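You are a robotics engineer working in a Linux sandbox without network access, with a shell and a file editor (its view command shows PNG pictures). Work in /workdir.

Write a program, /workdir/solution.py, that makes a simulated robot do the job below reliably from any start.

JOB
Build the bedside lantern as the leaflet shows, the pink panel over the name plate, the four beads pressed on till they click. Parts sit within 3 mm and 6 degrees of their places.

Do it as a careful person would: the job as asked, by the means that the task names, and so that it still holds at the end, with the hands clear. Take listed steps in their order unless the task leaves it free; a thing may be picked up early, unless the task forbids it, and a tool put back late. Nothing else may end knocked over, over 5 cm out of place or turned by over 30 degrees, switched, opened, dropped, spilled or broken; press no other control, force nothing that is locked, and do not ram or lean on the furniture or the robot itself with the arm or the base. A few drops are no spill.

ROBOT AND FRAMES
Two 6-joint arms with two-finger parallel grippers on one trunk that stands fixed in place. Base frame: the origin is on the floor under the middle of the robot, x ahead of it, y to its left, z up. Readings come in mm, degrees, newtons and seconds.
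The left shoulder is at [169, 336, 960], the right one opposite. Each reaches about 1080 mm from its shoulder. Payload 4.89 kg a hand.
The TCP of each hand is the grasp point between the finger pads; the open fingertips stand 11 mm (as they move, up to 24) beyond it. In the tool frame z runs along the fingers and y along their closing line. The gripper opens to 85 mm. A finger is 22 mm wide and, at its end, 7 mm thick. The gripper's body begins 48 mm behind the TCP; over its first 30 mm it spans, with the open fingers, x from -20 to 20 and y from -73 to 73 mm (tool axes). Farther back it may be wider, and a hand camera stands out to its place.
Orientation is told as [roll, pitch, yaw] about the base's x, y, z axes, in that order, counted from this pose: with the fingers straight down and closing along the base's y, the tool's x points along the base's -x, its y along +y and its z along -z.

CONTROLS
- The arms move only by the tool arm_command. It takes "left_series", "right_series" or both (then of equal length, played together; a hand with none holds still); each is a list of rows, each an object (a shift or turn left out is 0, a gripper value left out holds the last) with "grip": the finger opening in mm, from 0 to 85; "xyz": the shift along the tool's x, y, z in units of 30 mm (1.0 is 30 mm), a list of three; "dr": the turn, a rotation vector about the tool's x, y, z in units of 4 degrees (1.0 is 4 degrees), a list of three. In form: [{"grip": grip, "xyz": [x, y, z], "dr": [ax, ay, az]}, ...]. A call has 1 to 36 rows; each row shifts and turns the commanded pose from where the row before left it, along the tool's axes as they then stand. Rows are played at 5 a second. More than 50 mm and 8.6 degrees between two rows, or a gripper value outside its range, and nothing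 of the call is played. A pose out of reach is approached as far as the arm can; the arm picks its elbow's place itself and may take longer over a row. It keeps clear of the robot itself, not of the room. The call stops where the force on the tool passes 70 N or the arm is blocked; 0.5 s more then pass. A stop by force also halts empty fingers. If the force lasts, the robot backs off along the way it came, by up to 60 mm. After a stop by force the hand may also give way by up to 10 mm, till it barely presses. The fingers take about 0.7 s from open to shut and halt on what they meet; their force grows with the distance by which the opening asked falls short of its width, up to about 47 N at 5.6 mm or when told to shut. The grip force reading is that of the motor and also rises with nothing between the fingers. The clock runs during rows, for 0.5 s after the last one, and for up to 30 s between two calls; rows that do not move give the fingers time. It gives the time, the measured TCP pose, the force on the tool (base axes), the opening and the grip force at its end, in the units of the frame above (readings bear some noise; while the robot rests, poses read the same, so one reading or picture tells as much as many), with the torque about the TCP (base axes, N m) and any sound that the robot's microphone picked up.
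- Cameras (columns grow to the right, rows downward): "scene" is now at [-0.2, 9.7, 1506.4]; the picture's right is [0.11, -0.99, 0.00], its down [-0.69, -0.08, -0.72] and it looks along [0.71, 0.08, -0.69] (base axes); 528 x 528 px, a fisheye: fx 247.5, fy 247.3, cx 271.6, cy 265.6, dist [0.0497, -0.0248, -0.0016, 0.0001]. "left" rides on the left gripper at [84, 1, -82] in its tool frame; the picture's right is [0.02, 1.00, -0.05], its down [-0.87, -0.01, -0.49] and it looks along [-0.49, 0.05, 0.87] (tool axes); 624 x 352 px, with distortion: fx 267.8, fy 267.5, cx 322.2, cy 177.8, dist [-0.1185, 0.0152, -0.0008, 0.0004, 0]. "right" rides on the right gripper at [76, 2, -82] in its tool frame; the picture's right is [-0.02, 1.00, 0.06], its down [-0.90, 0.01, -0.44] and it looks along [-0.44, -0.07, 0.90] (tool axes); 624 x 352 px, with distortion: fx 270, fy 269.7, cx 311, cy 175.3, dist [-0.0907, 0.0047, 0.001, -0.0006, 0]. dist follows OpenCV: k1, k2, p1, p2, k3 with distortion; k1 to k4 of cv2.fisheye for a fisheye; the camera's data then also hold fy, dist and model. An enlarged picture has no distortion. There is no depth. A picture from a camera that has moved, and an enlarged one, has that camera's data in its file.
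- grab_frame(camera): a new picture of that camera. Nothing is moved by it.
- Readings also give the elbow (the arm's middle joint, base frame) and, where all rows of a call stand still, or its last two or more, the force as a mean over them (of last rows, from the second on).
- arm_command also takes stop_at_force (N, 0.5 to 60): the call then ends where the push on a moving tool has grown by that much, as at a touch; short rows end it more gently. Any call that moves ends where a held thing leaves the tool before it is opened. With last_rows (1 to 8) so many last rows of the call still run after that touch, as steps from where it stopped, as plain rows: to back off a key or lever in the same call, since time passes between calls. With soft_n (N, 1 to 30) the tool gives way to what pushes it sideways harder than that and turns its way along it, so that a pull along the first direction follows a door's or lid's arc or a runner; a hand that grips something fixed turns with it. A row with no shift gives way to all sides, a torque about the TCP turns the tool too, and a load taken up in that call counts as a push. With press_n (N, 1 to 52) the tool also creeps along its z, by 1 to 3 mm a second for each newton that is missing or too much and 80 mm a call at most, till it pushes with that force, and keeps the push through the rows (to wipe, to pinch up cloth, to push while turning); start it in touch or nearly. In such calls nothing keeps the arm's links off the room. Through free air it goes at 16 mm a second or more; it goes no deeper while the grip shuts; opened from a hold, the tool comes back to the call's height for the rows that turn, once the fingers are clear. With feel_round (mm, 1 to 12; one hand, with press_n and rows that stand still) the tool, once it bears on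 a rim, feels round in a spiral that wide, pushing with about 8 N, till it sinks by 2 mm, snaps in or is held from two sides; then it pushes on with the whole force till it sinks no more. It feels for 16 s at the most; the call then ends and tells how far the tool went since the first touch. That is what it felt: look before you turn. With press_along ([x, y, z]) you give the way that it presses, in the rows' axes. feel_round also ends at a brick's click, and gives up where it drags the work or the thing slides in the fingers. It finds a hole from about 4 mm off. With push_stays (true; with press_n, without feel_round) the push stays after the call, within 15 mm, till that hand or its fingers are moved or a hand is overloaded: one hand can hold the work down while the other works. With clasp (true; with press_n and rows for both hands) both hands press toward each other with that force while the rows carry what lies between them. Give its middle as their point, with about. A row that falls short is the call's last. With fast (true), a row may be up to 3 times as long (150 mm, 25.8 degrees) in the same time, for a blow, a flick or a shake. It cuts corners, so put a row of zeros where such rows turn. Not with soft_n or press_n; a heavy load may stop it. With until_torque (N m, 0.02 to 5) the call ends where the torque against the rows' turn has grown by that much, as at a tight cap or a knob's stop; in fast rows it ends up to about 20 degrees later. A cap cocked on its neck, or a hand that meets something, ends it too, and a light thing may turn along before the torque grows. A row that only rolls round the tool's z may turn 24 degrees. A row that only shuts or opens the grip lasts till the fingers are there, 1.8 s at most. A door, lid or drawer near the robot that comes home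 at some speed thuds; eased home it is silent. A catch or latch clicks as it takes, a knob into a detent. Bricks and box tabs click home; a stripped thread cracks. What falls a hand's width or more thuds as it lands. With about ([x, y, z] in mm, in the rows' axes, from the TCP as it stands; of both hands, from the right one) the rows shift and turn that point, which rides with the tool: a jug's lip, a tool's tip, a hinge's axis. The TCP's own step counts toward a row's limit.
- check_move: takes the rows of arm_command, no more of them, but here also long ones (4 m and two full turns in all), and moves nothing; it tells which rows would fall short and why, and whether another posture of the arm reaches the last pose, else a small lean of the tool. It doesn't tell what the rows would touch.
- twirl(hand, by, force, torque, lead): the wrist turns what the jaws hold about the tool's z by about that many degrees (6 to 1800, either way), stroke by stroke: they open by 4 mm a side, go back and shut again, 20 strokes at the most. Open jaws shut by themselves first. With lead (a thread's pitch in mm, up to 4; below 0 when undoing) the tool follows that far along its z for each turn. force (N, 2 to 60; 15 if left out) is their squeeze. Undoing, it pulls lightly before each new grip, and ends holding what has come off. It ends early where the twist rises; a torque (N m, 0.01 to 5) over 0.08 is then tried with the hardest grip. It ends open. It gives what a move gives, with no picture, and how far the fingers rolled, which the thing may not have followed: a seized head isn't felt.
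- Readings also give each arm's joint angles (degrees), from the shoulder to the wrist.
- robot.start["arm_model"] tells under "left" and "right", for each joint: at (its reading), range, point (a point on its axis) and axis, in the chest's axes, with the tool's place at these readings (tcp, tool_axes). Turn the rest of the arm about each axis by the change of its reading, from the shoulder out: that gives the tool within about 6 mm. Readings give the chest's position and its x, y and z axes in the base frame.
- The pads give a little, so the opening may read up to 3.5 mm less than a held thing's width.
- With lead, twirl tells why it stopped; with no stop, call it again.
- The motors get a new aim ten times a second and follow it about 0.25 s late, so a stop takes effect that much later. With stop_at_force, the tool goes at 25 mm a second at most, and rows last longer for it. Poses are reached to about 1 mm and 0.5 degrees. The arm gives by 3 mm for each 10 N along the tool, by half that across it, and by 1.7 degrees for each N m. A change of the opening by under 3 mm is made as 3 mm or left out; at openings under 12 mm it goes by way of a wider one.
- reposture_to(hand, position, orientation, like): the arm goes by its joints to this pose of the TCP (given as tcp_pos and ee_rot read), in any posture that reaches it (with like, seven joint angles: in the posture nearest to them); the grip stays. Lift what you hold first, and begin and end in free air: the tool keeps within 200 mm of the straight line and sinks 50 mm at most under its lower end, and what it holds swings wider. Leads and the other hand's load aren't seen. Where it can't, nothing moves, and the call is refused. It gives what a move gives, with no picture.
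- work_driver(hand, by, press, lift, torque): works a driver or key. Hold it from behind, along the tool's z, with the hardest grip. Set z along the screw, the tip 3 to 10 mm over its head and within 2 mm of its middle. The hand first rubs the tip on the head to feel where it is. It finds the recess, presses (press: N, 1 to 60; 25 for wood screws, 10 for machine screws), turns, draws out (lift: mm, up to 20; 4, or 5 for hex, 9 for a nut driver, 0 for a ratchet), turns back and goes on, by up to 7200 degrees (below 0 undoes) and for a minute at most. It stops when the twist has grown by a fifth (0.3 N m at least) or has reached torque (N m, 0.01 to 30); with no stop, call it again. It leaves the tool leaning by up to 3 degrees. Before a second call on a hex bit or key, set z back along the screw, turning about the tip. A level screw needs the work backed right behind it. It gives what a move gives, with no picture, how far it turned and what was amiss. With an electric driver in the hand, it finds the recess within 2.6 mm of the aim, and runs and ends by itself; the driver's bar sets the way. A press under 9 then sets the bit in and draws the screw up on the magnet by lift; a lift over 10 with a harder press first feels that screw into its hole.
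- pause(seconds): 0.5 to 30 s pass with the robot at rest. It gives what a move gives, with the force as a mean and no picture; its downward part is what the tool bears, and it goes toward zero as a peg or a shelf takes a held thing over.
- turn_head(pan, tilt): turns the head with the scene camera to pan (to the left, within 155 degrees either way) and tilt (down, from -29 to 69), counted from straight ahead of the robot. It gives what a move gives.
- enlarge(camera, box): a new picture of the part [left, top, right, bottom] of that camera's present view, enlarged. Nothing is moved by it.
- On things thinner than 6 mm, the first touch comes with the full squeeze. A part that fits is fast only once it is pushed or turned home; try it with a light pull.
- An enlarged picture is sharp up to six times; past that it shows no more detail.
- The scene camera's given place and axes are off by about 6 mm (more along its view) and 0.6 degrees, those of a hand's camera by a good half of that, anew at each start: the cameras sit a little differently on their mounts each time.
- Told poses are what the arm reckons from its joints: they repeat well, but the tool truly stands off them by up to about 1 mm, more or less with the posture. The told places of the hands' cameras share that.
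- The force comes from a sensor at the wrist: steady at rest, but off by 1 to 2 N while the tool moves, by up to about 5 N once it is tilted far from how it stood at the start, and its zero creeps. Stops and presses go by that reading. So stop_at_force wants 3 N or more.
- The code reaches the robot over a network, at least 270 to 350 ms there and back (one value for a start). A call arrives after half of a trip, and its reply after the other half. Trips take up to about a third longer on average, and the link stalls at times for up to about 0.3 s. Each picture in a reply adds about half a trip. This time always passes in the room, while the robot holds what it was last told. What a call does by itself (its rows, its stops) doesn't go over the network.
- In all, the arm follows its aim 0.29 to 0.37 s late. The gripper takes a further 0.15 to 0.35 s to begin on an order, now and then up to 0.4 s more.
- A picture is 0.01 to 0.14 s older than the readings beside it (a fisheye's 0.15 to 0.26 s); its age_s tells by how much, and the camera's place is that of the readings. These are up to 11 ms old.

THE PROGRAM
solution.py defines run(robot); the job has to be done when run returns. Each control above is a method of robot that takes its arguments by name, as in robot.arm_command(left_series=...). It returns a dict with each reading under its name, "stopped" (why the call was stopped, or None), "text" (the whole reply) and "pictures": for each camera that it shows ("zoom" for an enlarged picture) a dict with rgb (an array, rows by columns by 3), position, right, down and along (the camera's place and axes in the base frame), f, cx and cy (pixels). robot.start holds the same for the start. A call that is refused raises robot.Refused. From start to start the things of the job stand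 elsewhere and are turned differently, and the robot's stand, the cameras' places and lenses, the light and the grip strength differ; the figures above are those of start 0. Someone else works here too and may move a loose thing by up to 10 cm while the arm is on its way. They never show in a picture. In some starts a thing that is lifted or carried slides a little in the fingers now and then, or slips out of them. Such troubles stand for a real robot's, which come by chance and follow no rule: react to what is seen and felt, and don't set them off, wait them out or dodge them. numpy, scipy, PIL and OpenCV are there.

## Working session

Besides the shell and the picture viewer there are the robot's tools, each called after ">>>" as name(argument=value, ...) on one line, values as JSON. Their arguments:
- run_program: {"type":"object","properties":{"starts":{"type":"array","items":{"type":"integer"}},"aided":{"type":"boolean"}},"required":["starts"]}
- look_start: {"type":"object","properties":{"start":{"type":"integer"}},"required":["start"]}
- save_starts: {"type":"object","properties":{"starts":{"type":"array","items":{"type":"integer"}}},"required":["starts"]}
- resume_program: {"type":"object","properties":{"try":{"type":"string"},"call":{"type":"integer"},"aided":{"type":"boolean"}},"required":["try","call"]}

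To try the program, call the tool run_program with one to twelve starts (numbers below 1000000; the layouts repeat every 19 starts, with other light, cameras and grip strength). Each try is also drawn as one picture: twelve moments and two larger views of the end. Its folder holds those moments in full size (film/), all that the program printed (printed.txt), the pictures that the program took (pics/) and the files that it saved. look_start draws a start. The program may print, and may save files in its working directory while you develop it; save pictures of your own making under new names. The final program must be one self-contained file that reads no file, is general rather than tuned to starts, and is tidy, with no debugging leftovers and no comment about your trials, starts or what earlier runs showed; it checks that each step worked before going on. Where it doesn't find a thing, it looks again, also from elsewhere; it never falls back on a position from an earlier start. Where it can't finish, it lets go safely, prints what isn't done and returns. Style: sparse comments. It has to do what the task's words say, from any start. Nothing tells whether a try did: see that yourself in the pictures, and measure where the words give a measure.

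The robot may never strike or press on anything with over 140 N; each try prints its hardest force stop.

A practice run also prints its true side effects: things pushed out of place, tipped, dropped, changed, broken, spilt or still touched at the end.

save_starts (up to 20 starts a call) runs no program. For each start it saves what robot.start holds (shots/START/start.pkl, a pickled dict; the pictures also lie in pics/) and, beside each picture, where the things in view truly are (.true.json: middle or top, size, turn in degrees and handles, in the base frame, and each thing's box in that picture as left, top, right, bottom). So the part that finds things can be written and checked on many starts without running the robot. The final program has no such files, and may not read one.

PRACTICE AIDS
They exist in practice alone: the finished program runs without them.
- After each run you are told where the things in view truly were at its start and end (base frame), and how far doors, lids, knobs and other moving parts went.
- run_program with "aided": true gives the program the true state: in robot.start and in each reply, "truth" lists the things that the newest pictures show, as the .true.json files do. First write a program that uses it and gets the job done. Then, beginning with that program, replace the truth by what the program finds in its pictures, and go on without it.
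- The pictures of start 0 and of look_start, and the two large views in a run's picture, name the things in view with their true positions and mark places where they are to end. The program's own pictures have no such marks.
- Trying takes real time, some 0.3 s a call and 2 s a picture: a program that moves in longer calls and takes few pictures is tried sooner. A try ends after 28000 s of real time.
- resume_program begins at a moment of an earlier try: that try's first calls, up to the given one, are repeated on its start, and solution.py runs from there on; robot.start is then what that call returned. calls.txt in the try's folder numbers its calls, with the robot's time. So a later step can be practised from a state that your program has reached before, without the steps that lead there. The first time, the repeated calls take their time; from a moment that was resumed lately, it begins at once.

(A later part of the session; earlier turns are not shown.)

```bash
cd /workdir && wc -l src/*.py && cat build.sh && ls
```

```text
   252 src/a_geom.py
   229 src/b_vision.py
   227 src/c_find.py
   223 src/d_world.py
   185 src/e_robot.py
  1022 src/f_build.py
  2138 total
#!/bin/bash
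cd /workdir
if [ "$1" = final ]; then cat src/[a-y]_*.py | grep -v '^\s*trace(' > solution.py; else cat src/[a-y]_*.py dev/z_dev.py > solution.py; fi
if [ "$1" = drop ]; then (echo "DROP=$2; SKIP=$3"; cat dev/y_drop.py) >> solution.py; fi
python3 -m py_compile solution.py && wc -l solution.py
__pycache__
build.sh
dev
ev.sh
exp.sh
lg.sh
m.png
m2.jpg
mont.py
ov.py
pics
pz.py
runs
shots
solution.py
src
src_008
src_010
src_011
src_012
src_013
src_026
src_028
start0
summ.py
summ2.py
```

```bash
cd /workdir && cat src/f_build.py | head -c 29000
```

```text
# The job

Plan = collections.namedtuple("Plan", "cost arm thing spin grasp target")
Tipping = collections.namedtuple("Tipping", "cost arm path in_hand stop")
# The cost from which on a plan is likely to touch something.
AWKWARD = 200.0
TIPPING_GAP = 36.0
# How far the fingers may point out of a fallen panel's plane, and how deep they then reach past its edge.
PINCHES = ((0, 22), (22, 15), (38, 10), (48, 8), (48, 6), (2, 6))
TAPS = ((2, 0), (-2, 0), (0, 2), (0, -2), (4, 0), (-4, 0), (2, 2), (-2, 2), (-2, -2), (2, -2), (0, 0))


def steps_of(size, panels):
    """Each part's kind and its slot on the base, in the leaflet's order."""
    sockets = [pose(x * PITCH * size, y * PITCH * size) for x, y in CORNERS]
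    front, roof = pose(0, -PITCH * size, BASE_TOP * size), (BASE_TOP - TENON + POST_TOP) * size
    return [("candle", pose(z=BASE_TOP * size)),
            *(("post", raised(corner, (BASE_TOP - TENON) * size)) for corner in sockets),
            *((colour, pose(yaw=90 * side) @ front) for colour, side in panels),
            ("roof", pose(z=roof)),
            *(("bead", raised(corner, roof + ROOF_PLATE * size)) for corner in sockets)]


def spins_of(kind):
    return [pose(yaw=spin) for spin in np.arange(0, 360, max(KINDS[kind].symmetry, 15))]


def backed(hand, thing, extra=0.0):
    """The hand drawn up between its own jaws till its fingertips are clear of a thing."""
    way = np.array([0, 0, 1.0]) - hand[:3, 1] * hand[2, 1] + 0.05 * hand[:3, 2]
    way /= norm(way)
    overlap = (thing.points @ way).max() - (corners(hand_model(0)[:2], hand) @ way).min()
    return pose(*(way * (overlap + 10 + extra))) @ hand


def flush(in_hand):
    """How a panel that is gripped askew comes to lie between the pads."""
    axis = np.cross(in_hand[:3, 1] * np.sign(in_hand[1, 1]), (0, 1, 0))
    T = pose(z=-15) @ turning(np.degrees(axis) / np.sinc(np.arcsin(norm(axis)) / np.pi)) @ pose(z=15) @ in_hand
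    return pose(y=-T[1, 3]) @ T


def grip_angle(in_hand):
    """The angle from a held panel's top round to the hand."""
    return heading(in_hand[2, [2, 0]])


def edge_grasp(panel, angle, shift):
    return panel.rim(round(angle / 90)) @ pose(shift, 0, -18, pitch=wrap(angle, 90)) @ pose(z=tip_length(3) - 10)


def tipping_path(panel, quarter, corner, spin):
    """The far edge of a lying panel, the open hand's poses that tip it up about it, and how it's then held.

    A corner of one pad presses the panel against a stop and lifts its near edge. The hand then turns
    about that corner till the rest of the pad is under the panel.
    """
    edge, pivot = panel.pose @ panel.rim(quarter), panel.pose @ panel.rim(quarter + 2) @ pose(pitch=180)
    pivot = pivot @ pose(yaw=180 * (pivot[2, 1] < 0))
    slope = heading(pivot[2, 1:3])
    # the panel's slope, the push along it, the hand's lean, twist and swivel, and the depth on the pad
    stages = [(slope, -6, 0, -8, 90, 0), (slope, 0, 0, -8, 90, 0), (slope + 4, 1, 0, -8, 90, 0),
              (slope + 12, 2, 0, -8, 90, 0), (22, 2, 5, -5, 55, 0), (25, 2, 10, 5, 20, 0), (28, 2, 14, 22, 8, 0),
              (38, 2, 28, 22, 0, 0), (38, -3, 28, 22, 0, 12)]
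    steps = np.vstack([stages[:2], *(np.linspace(a, b, 7)[1:] for a, b in zip(stages[1:], stages[2:]))])
    path = [pivot @ pose(roll=slope - rise) @ pose(z=gap(edge, pivot) - push, roll=rise + lean - 90)
            @ pose(z=-depth, pitch=corner * twist) @ pose(yaw=-corner * swivel)
            @ pose(11 * corner, TIPPING_GAP / 2, tip_length(TIPPING_GAP), yaw=spin)
            for rise, push, lean, twist, swivel, depth in steps]
    tipped = pivot @ pose(roll=slope - 46) @ inv(pivot) @ panel.pose
    return pivot @ pose(roll=slope), path, flush(inv(path[-1]) @ tipped)


class Builder:
    def __init__(self, robot):
        self.robot, self.head = robot, Head(robot)
        self.arms = [Arm(robot, "left"), Arm(robot, "right")]
        self.world = self.active = self.in_hand = self.panels = None
        self.measured, self.steps, self.origins, self.failures = [], [], {}, []
        self.swerves = itertools.cycle((0, 0, 0, 25, -25))

    # Moving about

    def other(self, arm):
        return self.arms[arm is self.arms[0]]

    def room(self, arm, hand, opening, cloud):
        """How much room the hand and its load have at a pose."""
        held = arm.least_opening and self.world.held
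        bodies = [(hand_model(opening), hand)] + ([(held.model, hand @ self.in_hand)] if held else [])
        return min(clearance(bodies, cloud), *(lowest(*body) - self.world.level for body in bodies))

    def travel(self, arm, goal, opening=None):
        """Goes up, across and down, as low as leaves good room; the other arm makes way first."""
        if goal is not arm.home:
            self.park(self.other(arm))
            self.active = arm
        cloud, widest, routes = self.world.cloud(), round(max(arm.opening, opening or 0)), []
        low = min(arm.pose[2, 3], goal[2, 3])
        for height in np.arange(low, max(low + 1, self.world.level + 480), 20):
            start, end = (arm.nearest(raised(T, height - T[2, 3])) if height > T[2, 3] + 1 else T
                          for T in (arm.pose, goal))
            room = min(self.room(arm, T, widest, cloud) for T in [start, *arm.line(start, end, 25)])
            routes.append((room - height / 100, start, end))
            if room > min(25, 3 + 0.25 * gap(start, end) + 0.4 * norm(turn_vector(inv(start) @ end))):
                routes = routes[-1:]
                break
        _, start, end = max(routes, key=lambda route: route[0])
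        if opening is not None and gap(start, arm.pose) > 1 and abs(opening - arm.opening) > 3:
            arm.move(start)
        arm.move(*[T for T in (start, end) if gap(T, arm.pose) > 2 and T is not goal], goal, grip=opening)
        if gap(arm.pose, goal) > 2.5:
            arm.move(goal)

    def park(self, *arms):
        for arm in arms or self.arms:
            if gap(arm.pose, arm.home) > 20 and not arm.stays:
                self.travel(arm, arm.home)

    @contextlib.contextmanager
    def staying(self, arm):
        """Leaves an arm where it is, as an obstacle, while the other one works."""
        hand, arm.stays = Thing("hand", 1.0, arm.pose), True
        self.world.fixtures.append(hand)
        try:
            yield
        finally:
            self.world.fixtures.remove(hand)
            arm.stays = False

    # Getting ready

    def find_base(self):
        wide = self.head.look(box((420, 1250), (-560, 560), (TABLE_GUESS,)))
        self.head.camera.balance(wide)
        level = self.world.level if self.world else TABLE_GUESS
        found = [entry for size in (0.88, 0.96, 1.04, 1.12)
                 for entry in guesses(wide, "base", size, standing("base"), level, 3)]
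        for _, base in sorted(found, key=lambda entry: -entry[0])[:6]:
            view = self.head.look(base.around(90))
            self.head.camera.balance(view)

            def place(x):
                return base.pose @ pose(*x[:2], yaw=x[2]) @ scaling(1 + x[3])

            x, (outline,) = fit([(view, base.model, place, ())], (8, 8, 5, 0.08), 8)
            trace("base", base.pose[:3, 3], base.size, x, outline.support(place(x)), outline.support(place(x), 1))
            if outline.support(place(x)) > 0.55 and outline.support(place(x), 1) > 0.4:
                return Thing("base", base.size * (1 + x[3]), base.pose @ pose(*x[:2], yaw=x[2])), view
        raise Setback("the base can't be found")

    def adjust(self, views, mount, spread, reach):
        """Fits how the views' camera sits and the base's pose and size, within the given spreads."""
        camera, base = views[0].camera, self.world.base
        before = camera.correction
        for pieces, distance in ((1, reach), (None, 3)):
            def placer(view, start=base.pose):
                return lambda x: (view.pose @ inv(pose(*x[:6])) @ view.inverse
                                  @ start @ pose(*x[6:9], yaw=x[9]) @ scaling(1 + x[10]))

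            for view in views:
                view.refresh()
            items = [(view, base.model[:pieces], placer(view), ()) for view in views]
            x, outlines = fit(items, (*mount, *spread), distance)
            supports = [outline.support(item[2](x)) for outline, item in zip(outlines, items) if outline.visible > 0.3]
            camera.correction = camera.correction @ pose(*x[:6])
            base = Thing("base", base.size * (1 + x[10]), base.pose @ pose(*x[6:9], yaw=x[9]))
        trace("adjust", camera.name, camera.correction[:3, 3], turn_vector(camera.correction), base.pose[:3, 3], "%.4f" % base.size, np.array(supports))
        if min(supports, default=0) < 0.5:
            camera.correction = before
            raise Setback("the base isn't where it was seen")
        self.world.base, self.world.level = base, base.pose[2, 3]

    def touch_base(self, arm):
        """Sets the shut fingers down inside the ring; gives how much higher the base is than thought."""
        top = apply(self.world.base.pose, (0, 0, BASE_TOP * self.world.size))
        outward = arm.posture(pose(*top))[1]
        hands = [pose(*top, pitch=-lean, yaw=outward) @ pose(z=tip_length(0)) for lean in range(0, 36, 5)]
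        hand = next((hand for hand in hands if arm.reaches(raised(hand, -15), raised(hand, 30))), None)
        if hand is None:
            raise Setback("the base is out of reach")
        self.travel(arm, raised(hand, 18), 0)
        if not arm.sink(hand[2, 3] - 15, 4, 3):
            raise Setback("the base wasn't felt")
        return lowest(hand_model(0), arm.pose) - top[2]

    def measure_base(self, arm):
        """Looks at the base from all round and touches it, which also shows how the hand's camera sits."""
        world = self.world
        sides = sorted((pose(yaw=yaw) for yaw in (0, 90, 180, 270)),
                       key=lambda side: arm.posture(world.base.pose @ side)[2])
        views = []
        for side, back, height in zip(sides, (70, 35, 70, 35), (290, 215, 290, 215)):
            self.travel(arm, arm.nearest(world.base.pose @ side @ pose(-back, 0, height)), 0)
            views.append(arm.look(world.base.around(15 if self.measured else 45)))
        arm.camera.balance(views[0])
        doubt = (5, 5, 3, 2, 0.002) if self.measured else (20, 20, 20, 3, 0.05)
        self.adjust(views, (3, 3, 0, 0.3, 0.3, 0.4), doubt, 35)
        rise = self.touch_base(arm)
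        trace("rise", rise)
        arm.move(raised(arm.pose, 40))
        if abs(rise) > 12:
            raise Setback("the base wasn't felt where it was seen")
        world.base.pose = raised(world.base.pose, rise)
        arm.camera.correction = inv(views[0].told) @ raised(views[0].told @ arm.camera.correction, rise)
        for side in reversed(sides):
            hand = world.base.pose @ side @ pose(z=95)
            if gap(arm.nearest(hand), hand) < 5:
                arm.move(arm.nearest(hand))
                views.append(arm.look(world.base.around(3)))
        self.adjust(views, (3, 3, 1, 0.4, 0.4, 0.4), (2, 2, 0, 1, 0.02), 3)
        self.plate_side(views)
        return len(views) > len(sides)

    def plate_side(self, views):
        """Turns the base's frame so that the name plate faces its -y."""
        base, scores = self.world.base, {}
        patch = box(np.linspace(-15, 15, 9), (-BASE_HALF - 0.6,), (12, 14, 16)) * base.size
        for yaw, view in itertools.product((0, 90, 180, 270), views):
            T = base.pose @ pose(yaw=yaw)
            sight = apply(inv(T), view.eye) - patch.mean(0)
            if -sight[1] > 0.12 * norm(sight) and view.shows(view.project(apply(T, patch))).all():
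                left, middle, right = (sample(view.rgb, view.project(apply(T, patch + (x * base.size, 0, 0)))).mean()
                                       for x in (-45, 0, 45))
                scores.setdefault(yaw, []).append(np.log(middle / max(left, right)))
        ranked = sorted((np.mean(scores.get(yaw, 0.25)), yaw) for yaw in (0, 90, 180, 270))
        trace("plate", ranked)
        if ranked[-1][0] - ranked[-2][0] < 0.15:
            raise Setback("the name plate can't be made out")
        base.pose = base.pose @ pose(yaw=ranked[-1][1])

    def survey(self):
        """With the head's camera: the leaflet, the parts and their trays."""
        world = self.world
        area = box((520, 1300), (-620, 620), (world.level, world.level + 100))
        for _ in range(2):
            view = self.head.look(area)
            score, T, page = find_leaflet(view, world.level)
            leaflet = Thing("leaflet", 1.0, T)
            area = leaflet.around(25)
        self.panels = read_leaflet(view, page) or self.panels
        if score < 0.5 or not self.panels:
            raise Setback("the leaflet can't be read")
        world.fixtures, world.loose = [leaflet], []
        for side in (1, -1):
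            area = box((-190, 170), (110 * side, 480 * side), (0, 130))
            world.discover(self.head.look(area + world.base.pose[:3, 3]))
        world.add_trays()

    def better_place(self):
        """The shift that brings the base within easy reach of both arms, staying between the trays."""
        world = self.world
        middle = world.base.pose[:3, 3]

        def strain(shift):
            return sum(max(0, norm((middle + shift - arm.root)[:2]) - 805) for arm in self.arms)

        if strain(0) < 12:
            return np.zeros(3)
        cloud = world.cloud(world.base)
        best = (strain(0), np.zeros(3))
        for shift in box(np.arange(-220, 1, 10), np.arange(-120, 121, 10), (0,)):
            cost = strain(shift) + 0.2 * norm(shift)
            if cost < best[0] and (middle + shift)[0] > cloud[:, 0].min() + 50 and world.inset(middle + shift) > 0:
                room = min(clearance([(world.base.model[:1], pose(*(shift * share)) @ world.base.pose)], cloud)
                           for share in (0.25, 0.5, 0.75, 1))
                best = min(best, (cost + 4 * max(0, 15 - room), shift), key=lambda entry: entry[0])
        return best[1]

    def bring_near(self):
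        """Slides the bare base to a better place by its ring, if need be; tells whether it did."""
        shift = self.better_place()
        if not shift.any():
            return False
        trace("shift", shift)
        arm = min(self.arms, key=lambda arm: norm(self.world.base.pose[:3, 3] - arm.root))
        self.touch_base(arm)
        arm.move(raised(arm.pose, 1))
        slack = 11 * shift / norm(shift)
        start = arm.pose
        arm.feel(shift + slack, 15)
        self.world.base.pose = pose(*((arm.pose - start)[:2, 3] - slack[:2])) @ self.world.base.pose
        arm.move(pose(*(-slack / 2)) @ arm.pose, raised(pose(*(-slack / 2)) @ arm.pose, 40))
        return True

    def get_ready(self):
        """Finds everything, brings the base within reach and measures it with both hands."""
        base, seen = self.find_base()
        if self.measured:
            base = Thing("base", self.world.size, base.pose)
        self.world = world = World(base)
        self.survey()
        for arm in sorted(self.arms, key=lambda arm: norm(base.pose[:3, 3] - arm.root)):
            if arm not in self.measured and self.measure_base(arm):
                self.measured.append(arm)
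            if seen:
                self.park()
                self.adjust([seen], (5, 5, 8, 0.6, 0.6, 0.3), (0, 0, 0, 0, 0), 35)
                self.survey()
                seen = None
                if self.bring_near() and arm not in self.measured and self.measure_base(arm):
                    self.measured.append(arm)
        self.steps = steps_of(world.size, self.panels)

    # Searching

    def overlook(self, spot, half):
        """Views of a part of the table by the nearer hand, from three sides in turn."""
        arm = min(self.measured, key=lambda arm: norm(spot[:2] - arm.root[:2]) - 60 * (arm is self.active))
        cloud, outward = self.world.cloud(), arm.posture(pose(*spot))[1]
        area = spot + lathe((half, -min(half, spot[2] - self.world.level)), (0.8 * half, 0.8 * half))
        swerve = next(self.swerves)
        for turn, slant in ((0, 35), (90 + swerve, 16), (swerve - 90, 35)):
            eye = pose(*spot, pitch=-slant, yaw=outward + turn) @ pose(z=min(230 + half, 400), pitch=16)
            hand = arm.nearest(eye @ pose(*-arm.mount[:3, 3]))
            while self.room(arm, hand, 85, cloud) < 20:
                hand = arm.nearest(raised(hand, 20))
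            self.travel(arm, hand, 85)
            yield arm.look(area)

    def inspect(self, thing):
        """Looks closely at a part that may lie anyhow."""
        world = self.world
        world.loose.remove(thing)
        views = list(self.overlook(thing.middle, 0.7 * KINDS[thing.kind].height * world.size + 15))
        found = world.discover_fallen(views, thing.kind, [thing.pose])
        if found:
            found.doubtful = False

    def search(self, kind):
        """Looks for a part where it was lost, then on its tray, then all over the table."""
        world = self.world
        mates = ("roof", *PANELS) if kind in ("roof", *PANELS) else ("candle", "post", "bead")
        tray = "panel tray" if "roof" in mates else "post tray"
        spots = [(world.dropped[kind], 180)] if kind in world.dropped else []
        spots += ([(thing.pose[:3, 3], 150) for thing in world.known(tray)]
                  or [(thing.middle, 220) for thing in world.known(kind)[:1]])
        spots += [(spot + (world.base.pose[0, 3], 0, 0), 200) for spot in box((-100, 120), (0, 330, -330), (0,))]
        for spot, half in spots:
            views = []
            for view in self.overlook(np.array([*spot[:2], world.level]), half):
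                views.append(view)
                in_view = view.shows(view.project(world.base.points)).all()
                if kind in world.dropped and in_view:
                    world.locate_lantern(view)
                world.track(view, 10)
                world.discover(view)
                if not any(part.kind in mates for part in world.fitted) and kind not in world.dropped:
                    world.add_trays()
                if self.at_hand(kind) and world.known(tray):
                    break
            if not self.at_hand(kind):
                world.discover_fallen(views, kind)
            if self.confirm(kind):
                return
        raise Stuck("it can't be found")

    def confirm(self, kind):
        for thing in self.world.known(kind):
            if thing.doubtful:
                self.inspect(thing)
        return self.at_hand(kind)

    def at_hand(self, kind):
        """The parts of a kind that may be taken next; one that was dropped has to come first."""
        known = self.world.known(kind)
        if kind in self.world.dropped and self.world.missing([kind]):
            return []
        return [thing for thing in known if thing.fallen] or known

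    # Fetching

    def opening_for(self, kind):
        return KINDS[kind].width * self.world.size + (10 if kind == "bead" else 16)

    def hover(self, kind, hand):
        """Where the hand waits before it sets a part in, so that its camera sees the part and the place."""
        aside = {"candle": (25, 0, 35), "post": (25, 0, 55), "roof": (45, 0, 35), "bead": (8, 0, 26)}
        x, y, z = np.multiply(aside.get(kind, (0, 13, 142)), self.world.size)
        outward = -np.sign(apply(inv(hand), self.world.base.pose[:3, 3])[1])
        return pose(*apply(pose(yaw=yaw_of(hand)), (x, y * outward, z))) @ hand

    def grasps(self, thing):
        """Ways to hold a part, the plainest first: (handicap, the hand's pose in the part's frame)."""
        spec, size = KINDS[thing.kind], thing.size
        if thing.fallen and thing.kind in PANELS:
            for (skew, depth), lean, share, quarter in itertools.product(
                    PINCHES, (0, 22, -22), (0, 0.4, -0.4, 0.8, -0.8), range(4)):
                shift = share * (PANEL_HALF, PANEL_TOP / 2)[quarter % 2] * size
                for roll in {skew, -skew}:
                    yield (4 * (22 - depth) + abs(lean) + abs(shift) / 2 + abs(wrap(quarter, 4)) * 10,
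                           thing.rim(quarter) @ pose(shift, roll=roll)
                           @ pose(0, -6 * np.sign(roll), -depth, pitch=lean) @ pose(z=tip_length(3)))
            return
        for lean in (0, 12, 24, 34, 42, 48, 56, 66, 90, 108, 126) if thing.fallen else (0, 12, 24):
            sine, cosine, depth = np.sin(np.radians(lean)), np.cos(np.radians(lean)), min(10, spec.height / 4)
            if tilt_of(thing.pose) > 45 and lean:
                depth = np.clip((spec.width * size / 2 - 1.5 - 11 * abs(cosine)) / sine, -1, depth)
            places = [(0, 0), (4, 0), (-4, 0), (0, 5)]
            if thing.kind == "post" and lean > 40:
                places += [(0, 22), (0, -25)] + [(0, -50), (0, -75)] * (lean > 60)
            for (shift, higher), pitch in itertools.product(places, {-lean, lean}):
                height = spec.tips * size + higher + depth * cosine + 11 * sine * (lean <= 66) + 6 * (lean > 66)
                yield (min(lean, 70) + 3 * abs(shift) + min(6 * abs(higher), 30),
                       pose(shift, 0, height, pitch=pitch) @ pose(z=tip_length(spec.width * size) - depth))

    def effort(self, arm, hand, higher, opening, cloud):
        """How awkward a pose of the hand is, reached from a higher one; infinite if it can't be taken."""
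        fingers, floor = hand_model(opening), self.world.floor(hand[:3, 3])
        if tilt_of(hand) > 64 or not arm.reaches(hand, higher) or lowest(fingers, hand) < floor - 1:
            return np.inf
        room = min(clearance([(fingers, hand)], cloud[norm(cloud[:, :2] - hand[:2, 3], axis=1) < 300]),
                   lowest(fingers[4:], hand) - floor)
        stretch, _, roll = arm.posture(higher)
        return (40 * np.clip(1 - room / 12, 0, 2) ** 2 + AWKWARD * (room < 0.5) + abs(roll) / 40
                + max(0, stretch - 770) / 4 + tilt_of(hand) ** 2 / 100) if room > -3 else np.inf

    def taking(self, arm, hand, thing, cloud):
        """The effort of gripping a part so; infinite if the jaws would catch something else too."""
        opening = self.opening_for(thing.kind)
        effort = self.effort(arm, hand, backed(hand, thing), opening, cloud)
        if effort == np.inf or clearance([(bite(opening), hand)], cloud) < -0.5:
            return np.inf
        return effort + self.misgiving(hand)

    def misgiving(self, hand):
        """The extra cost of a pose like one that has failed before."""
        return 80 * sum(gap(hand, T) < 25 and norm(turn_vector(inv(T) @ hand)) < 20 for T in self.failures)

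    def best_turn(self, arm, kind, target, grasp, cloud):
        """The least effort of setting a part down at a pose, and its turn about its own axis for that."""
        efforts = [self.effort(arm, hand, self.hover(kind, hand), self.opening_for(kind), cloud)
                   + 12 * (kind == "post" and apply(inv(hand), self.world.base.pose[:3, 3])[0] > 0)
                   for hand in target @ spins_of(kind) @ grasp]
        return min(efforts), spins_of(kind)[np.argmin(efforts)]

    def plan(self, kind, target=None):
        """The best hand, part and grip to take a part of that kind and bring it to a pose, or None."""
        spins, plans = spins_of(kind), []
        for thing in self.at_hand(kind):
            cloud, own = self.world.cloud(thing), []
            for (handicap, grasp), arm in itertools.product(self.grasps(thing), self.measured):
                if arm is self.measured[0] and own and min(plan.cost for plan in own) < 50 + handicap:
                    break
                taking = [self.taking(arm, hand, thing, cloud) for hand in thing.pose @ spins @ grasp]
                cost = handicap + min(taking) + norm(thing.middle - arm.root) / 15 - 35
                if cost < np.inf and target is not None:
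                    cost += self.best_turn(arm, kind, target, grasp, cloud)[0]
                own.append(Plan(cost, arm, thing, spins[np.argmin(taking)], grasp, target))
            plans += [plan for plan in own if plan.cost < np.inf]
        return min(plans, key=lambda plan: plan.cost, default=None)

    def take(self, plan):
        """Looks at the part twice on the way down and grips it."""
        world, (_, arm, thing, spin, grasp, _) = self.world, plan
        hand, flat = thing.pose @ spin @ grasp, thing.kind in PANELS
        trace("fetch", thing.kind, arm.name, "cost %.0f" % plan.cost, thing.pose[:3, 3], "yaw %.0f lean %.0f/%.0f" % (yaw_of(hand), tilt_of(hand), turn_vector(grasp)[1]))
        aside = (100 if flat else 22) * np.sign(hand[:3, 1] @ (arm.root + (0, 0, 2000) - hand[:3, 3]))
        self.travel(arm, arm.nearest(backed(hand, thing, 70) @ pose(y=aside)), self.opening_for(thing.kind))
        views = [arm.look(thing.around(50))]
        world.track(views[0], 8)
        world.discover(views[0])
        if not thing.sure or thing not in world.loose:
            raise Setback("it isn't where it was seen")
        self.travel(arm, backed(thing.pose @ spin @ grasp, thing))
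        views.append(arm.look(thing.around(12)))
        thing.refit(views, world.things, 4, 1.5)
        _, support = thing.refit(views if flat else views[1:], world.things, 1, 0, 0.5)
        trace("  seen", thing.pose[:3, 3], turn_vector(pose(yaw=-yaw_of(thing.pose)) @ thing.pose), "%.2f" % support, check=thing)
        if support < 0.45:
            thing.sure = False
            raise Setback("it isn't where it was seen")
        if flat and not thing.fallen:
            world.artwork.setdefault(thing.kind, thing.artwork(views[0]))
        hand = thing.pose @ spin @ grasp
        arm.settle(backed(hand, thing))
        if arm.feel((hand - arm.pose)[:3, 3], 5):
            if gap(arm.pose, hand) > 3.5:
                arm.move(backed(hand, thing))
                thing.doubtful = thing.fallen
                self.failures.append(hand)
                raise Setback("the fingers met something")
            arm.move(raised(arm.pose, 1.5))
        in_hand = inv(grasp)
        in_hand[[0, 2], 3] = (inv(arm.pose) @ thing.pose)[[0, 2], 3]
        self.grip(arm, thing, flush(inv(arm.pose) @ thing.pose @ spin) if flat and thing.fallen else in_hand)

    def grip(self, arm, thing, in_hand):
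        opening, width = arm.opening, KINDS[thing.kind].width * thing.size
        askew = thing.kind in PANELS and abs(arm.pose[:3, 1] @ thing.pose[:3, 1]) < 0.97
        arm.grip(0)
        if not max(width - 4, 1.2) < arm.opening < width + (14 if askew else 2):
            trace("  opening", arm.opening)
            self.failures.append(arm.pose)
            arm.grip(opening)
            arm.move(backed(arm.pose, thing))
            thing.sure = False
            raise Setback("the grip missed")
        self.world.loose.remove(thing)
        self.world.held, self.in_hand, thing.pose = thing, in_hand, arm.pose @ in_hand
        arm.least_opening = min(arm.opening, width) / 2

    def fetch(self, plan):
        self.take(plan)
        lift = plan.thing.pose[:3, 2] if tilt_of(plan.thing.pose) < 15 else np.array([0, 0, 1])
        plan.arm.move(pose(*(30 * lift)) @ plan.arm.pose, step=15)

    def sight_held(self, arm, views):
        """Fits how the part sits between the fingers, down which it may have slid."""
        thing, pad, fits = self.world.held, arm.pose @ pose(z=-10), []
        spread = (0.5, 0.4, 2.5, 0.2, 1.5 + thing.fallen, 1.5 if thing.kind == "roof" else 0.2)
        if thing.kind in PANELS:
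            spread = (0.4 + thing.fallen, 0.4, 2.5, 0.2, 0.4, 0.2)
        for slide in (0, *range(-6, int(KINDS[thing.kind].height - KINDS[thing.kind].tips), 4)):
            def place(x):
                return pad @ pose(*x) @ inv(pad) @ raised(arm.pose @ self.in_hand, -slide)

            doubt = (np.maximum(spread, (0.5 + abs(slide) / 8, 0, 3, 0, 2.5, 0)), 5) if slide else (spread, 3)
            x, outlines = fit([(view, thing.model, place, ()) for view in views], *doubt)
            visible, support = judge(outlines, place(x))
            fits.append((support * min(1, visible / 0.4) + 0.1 * (slide == 0), place(x)))
        support, thing.pose = max(fits, key=lambda entry: entry[0])
        trace("  held", (inv(arm.pose) @ thing.pose - self.in_hand)[:3, 3], turn_vector(inv(arm.pose) @ thing.pose @ inv(self.in_hand)), "%.2f/%.2f" % (fits[0][0], support), check=thing)
        self.in_hand = inv(arm.pose) @ thing.pose

    def release(self, arm):
        thing, self.world.held = self.world.held, None
        thing.pose = arm.pose @ self.in_hand
        arm.grip(self.opening_for(thing.kind))
        arm.move(backed(arm.pose, thing), arm.nearest(backed(arm.pose, thing, 30)))

    def set_down(self, arm, target):
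        """Puts the held part down gently at a pose off the lantern."""
        thing, hand = self.world.held, target @ inv(self.in_hand)
        trace("SET DOWN", thing.kind, target[:3, 3
```

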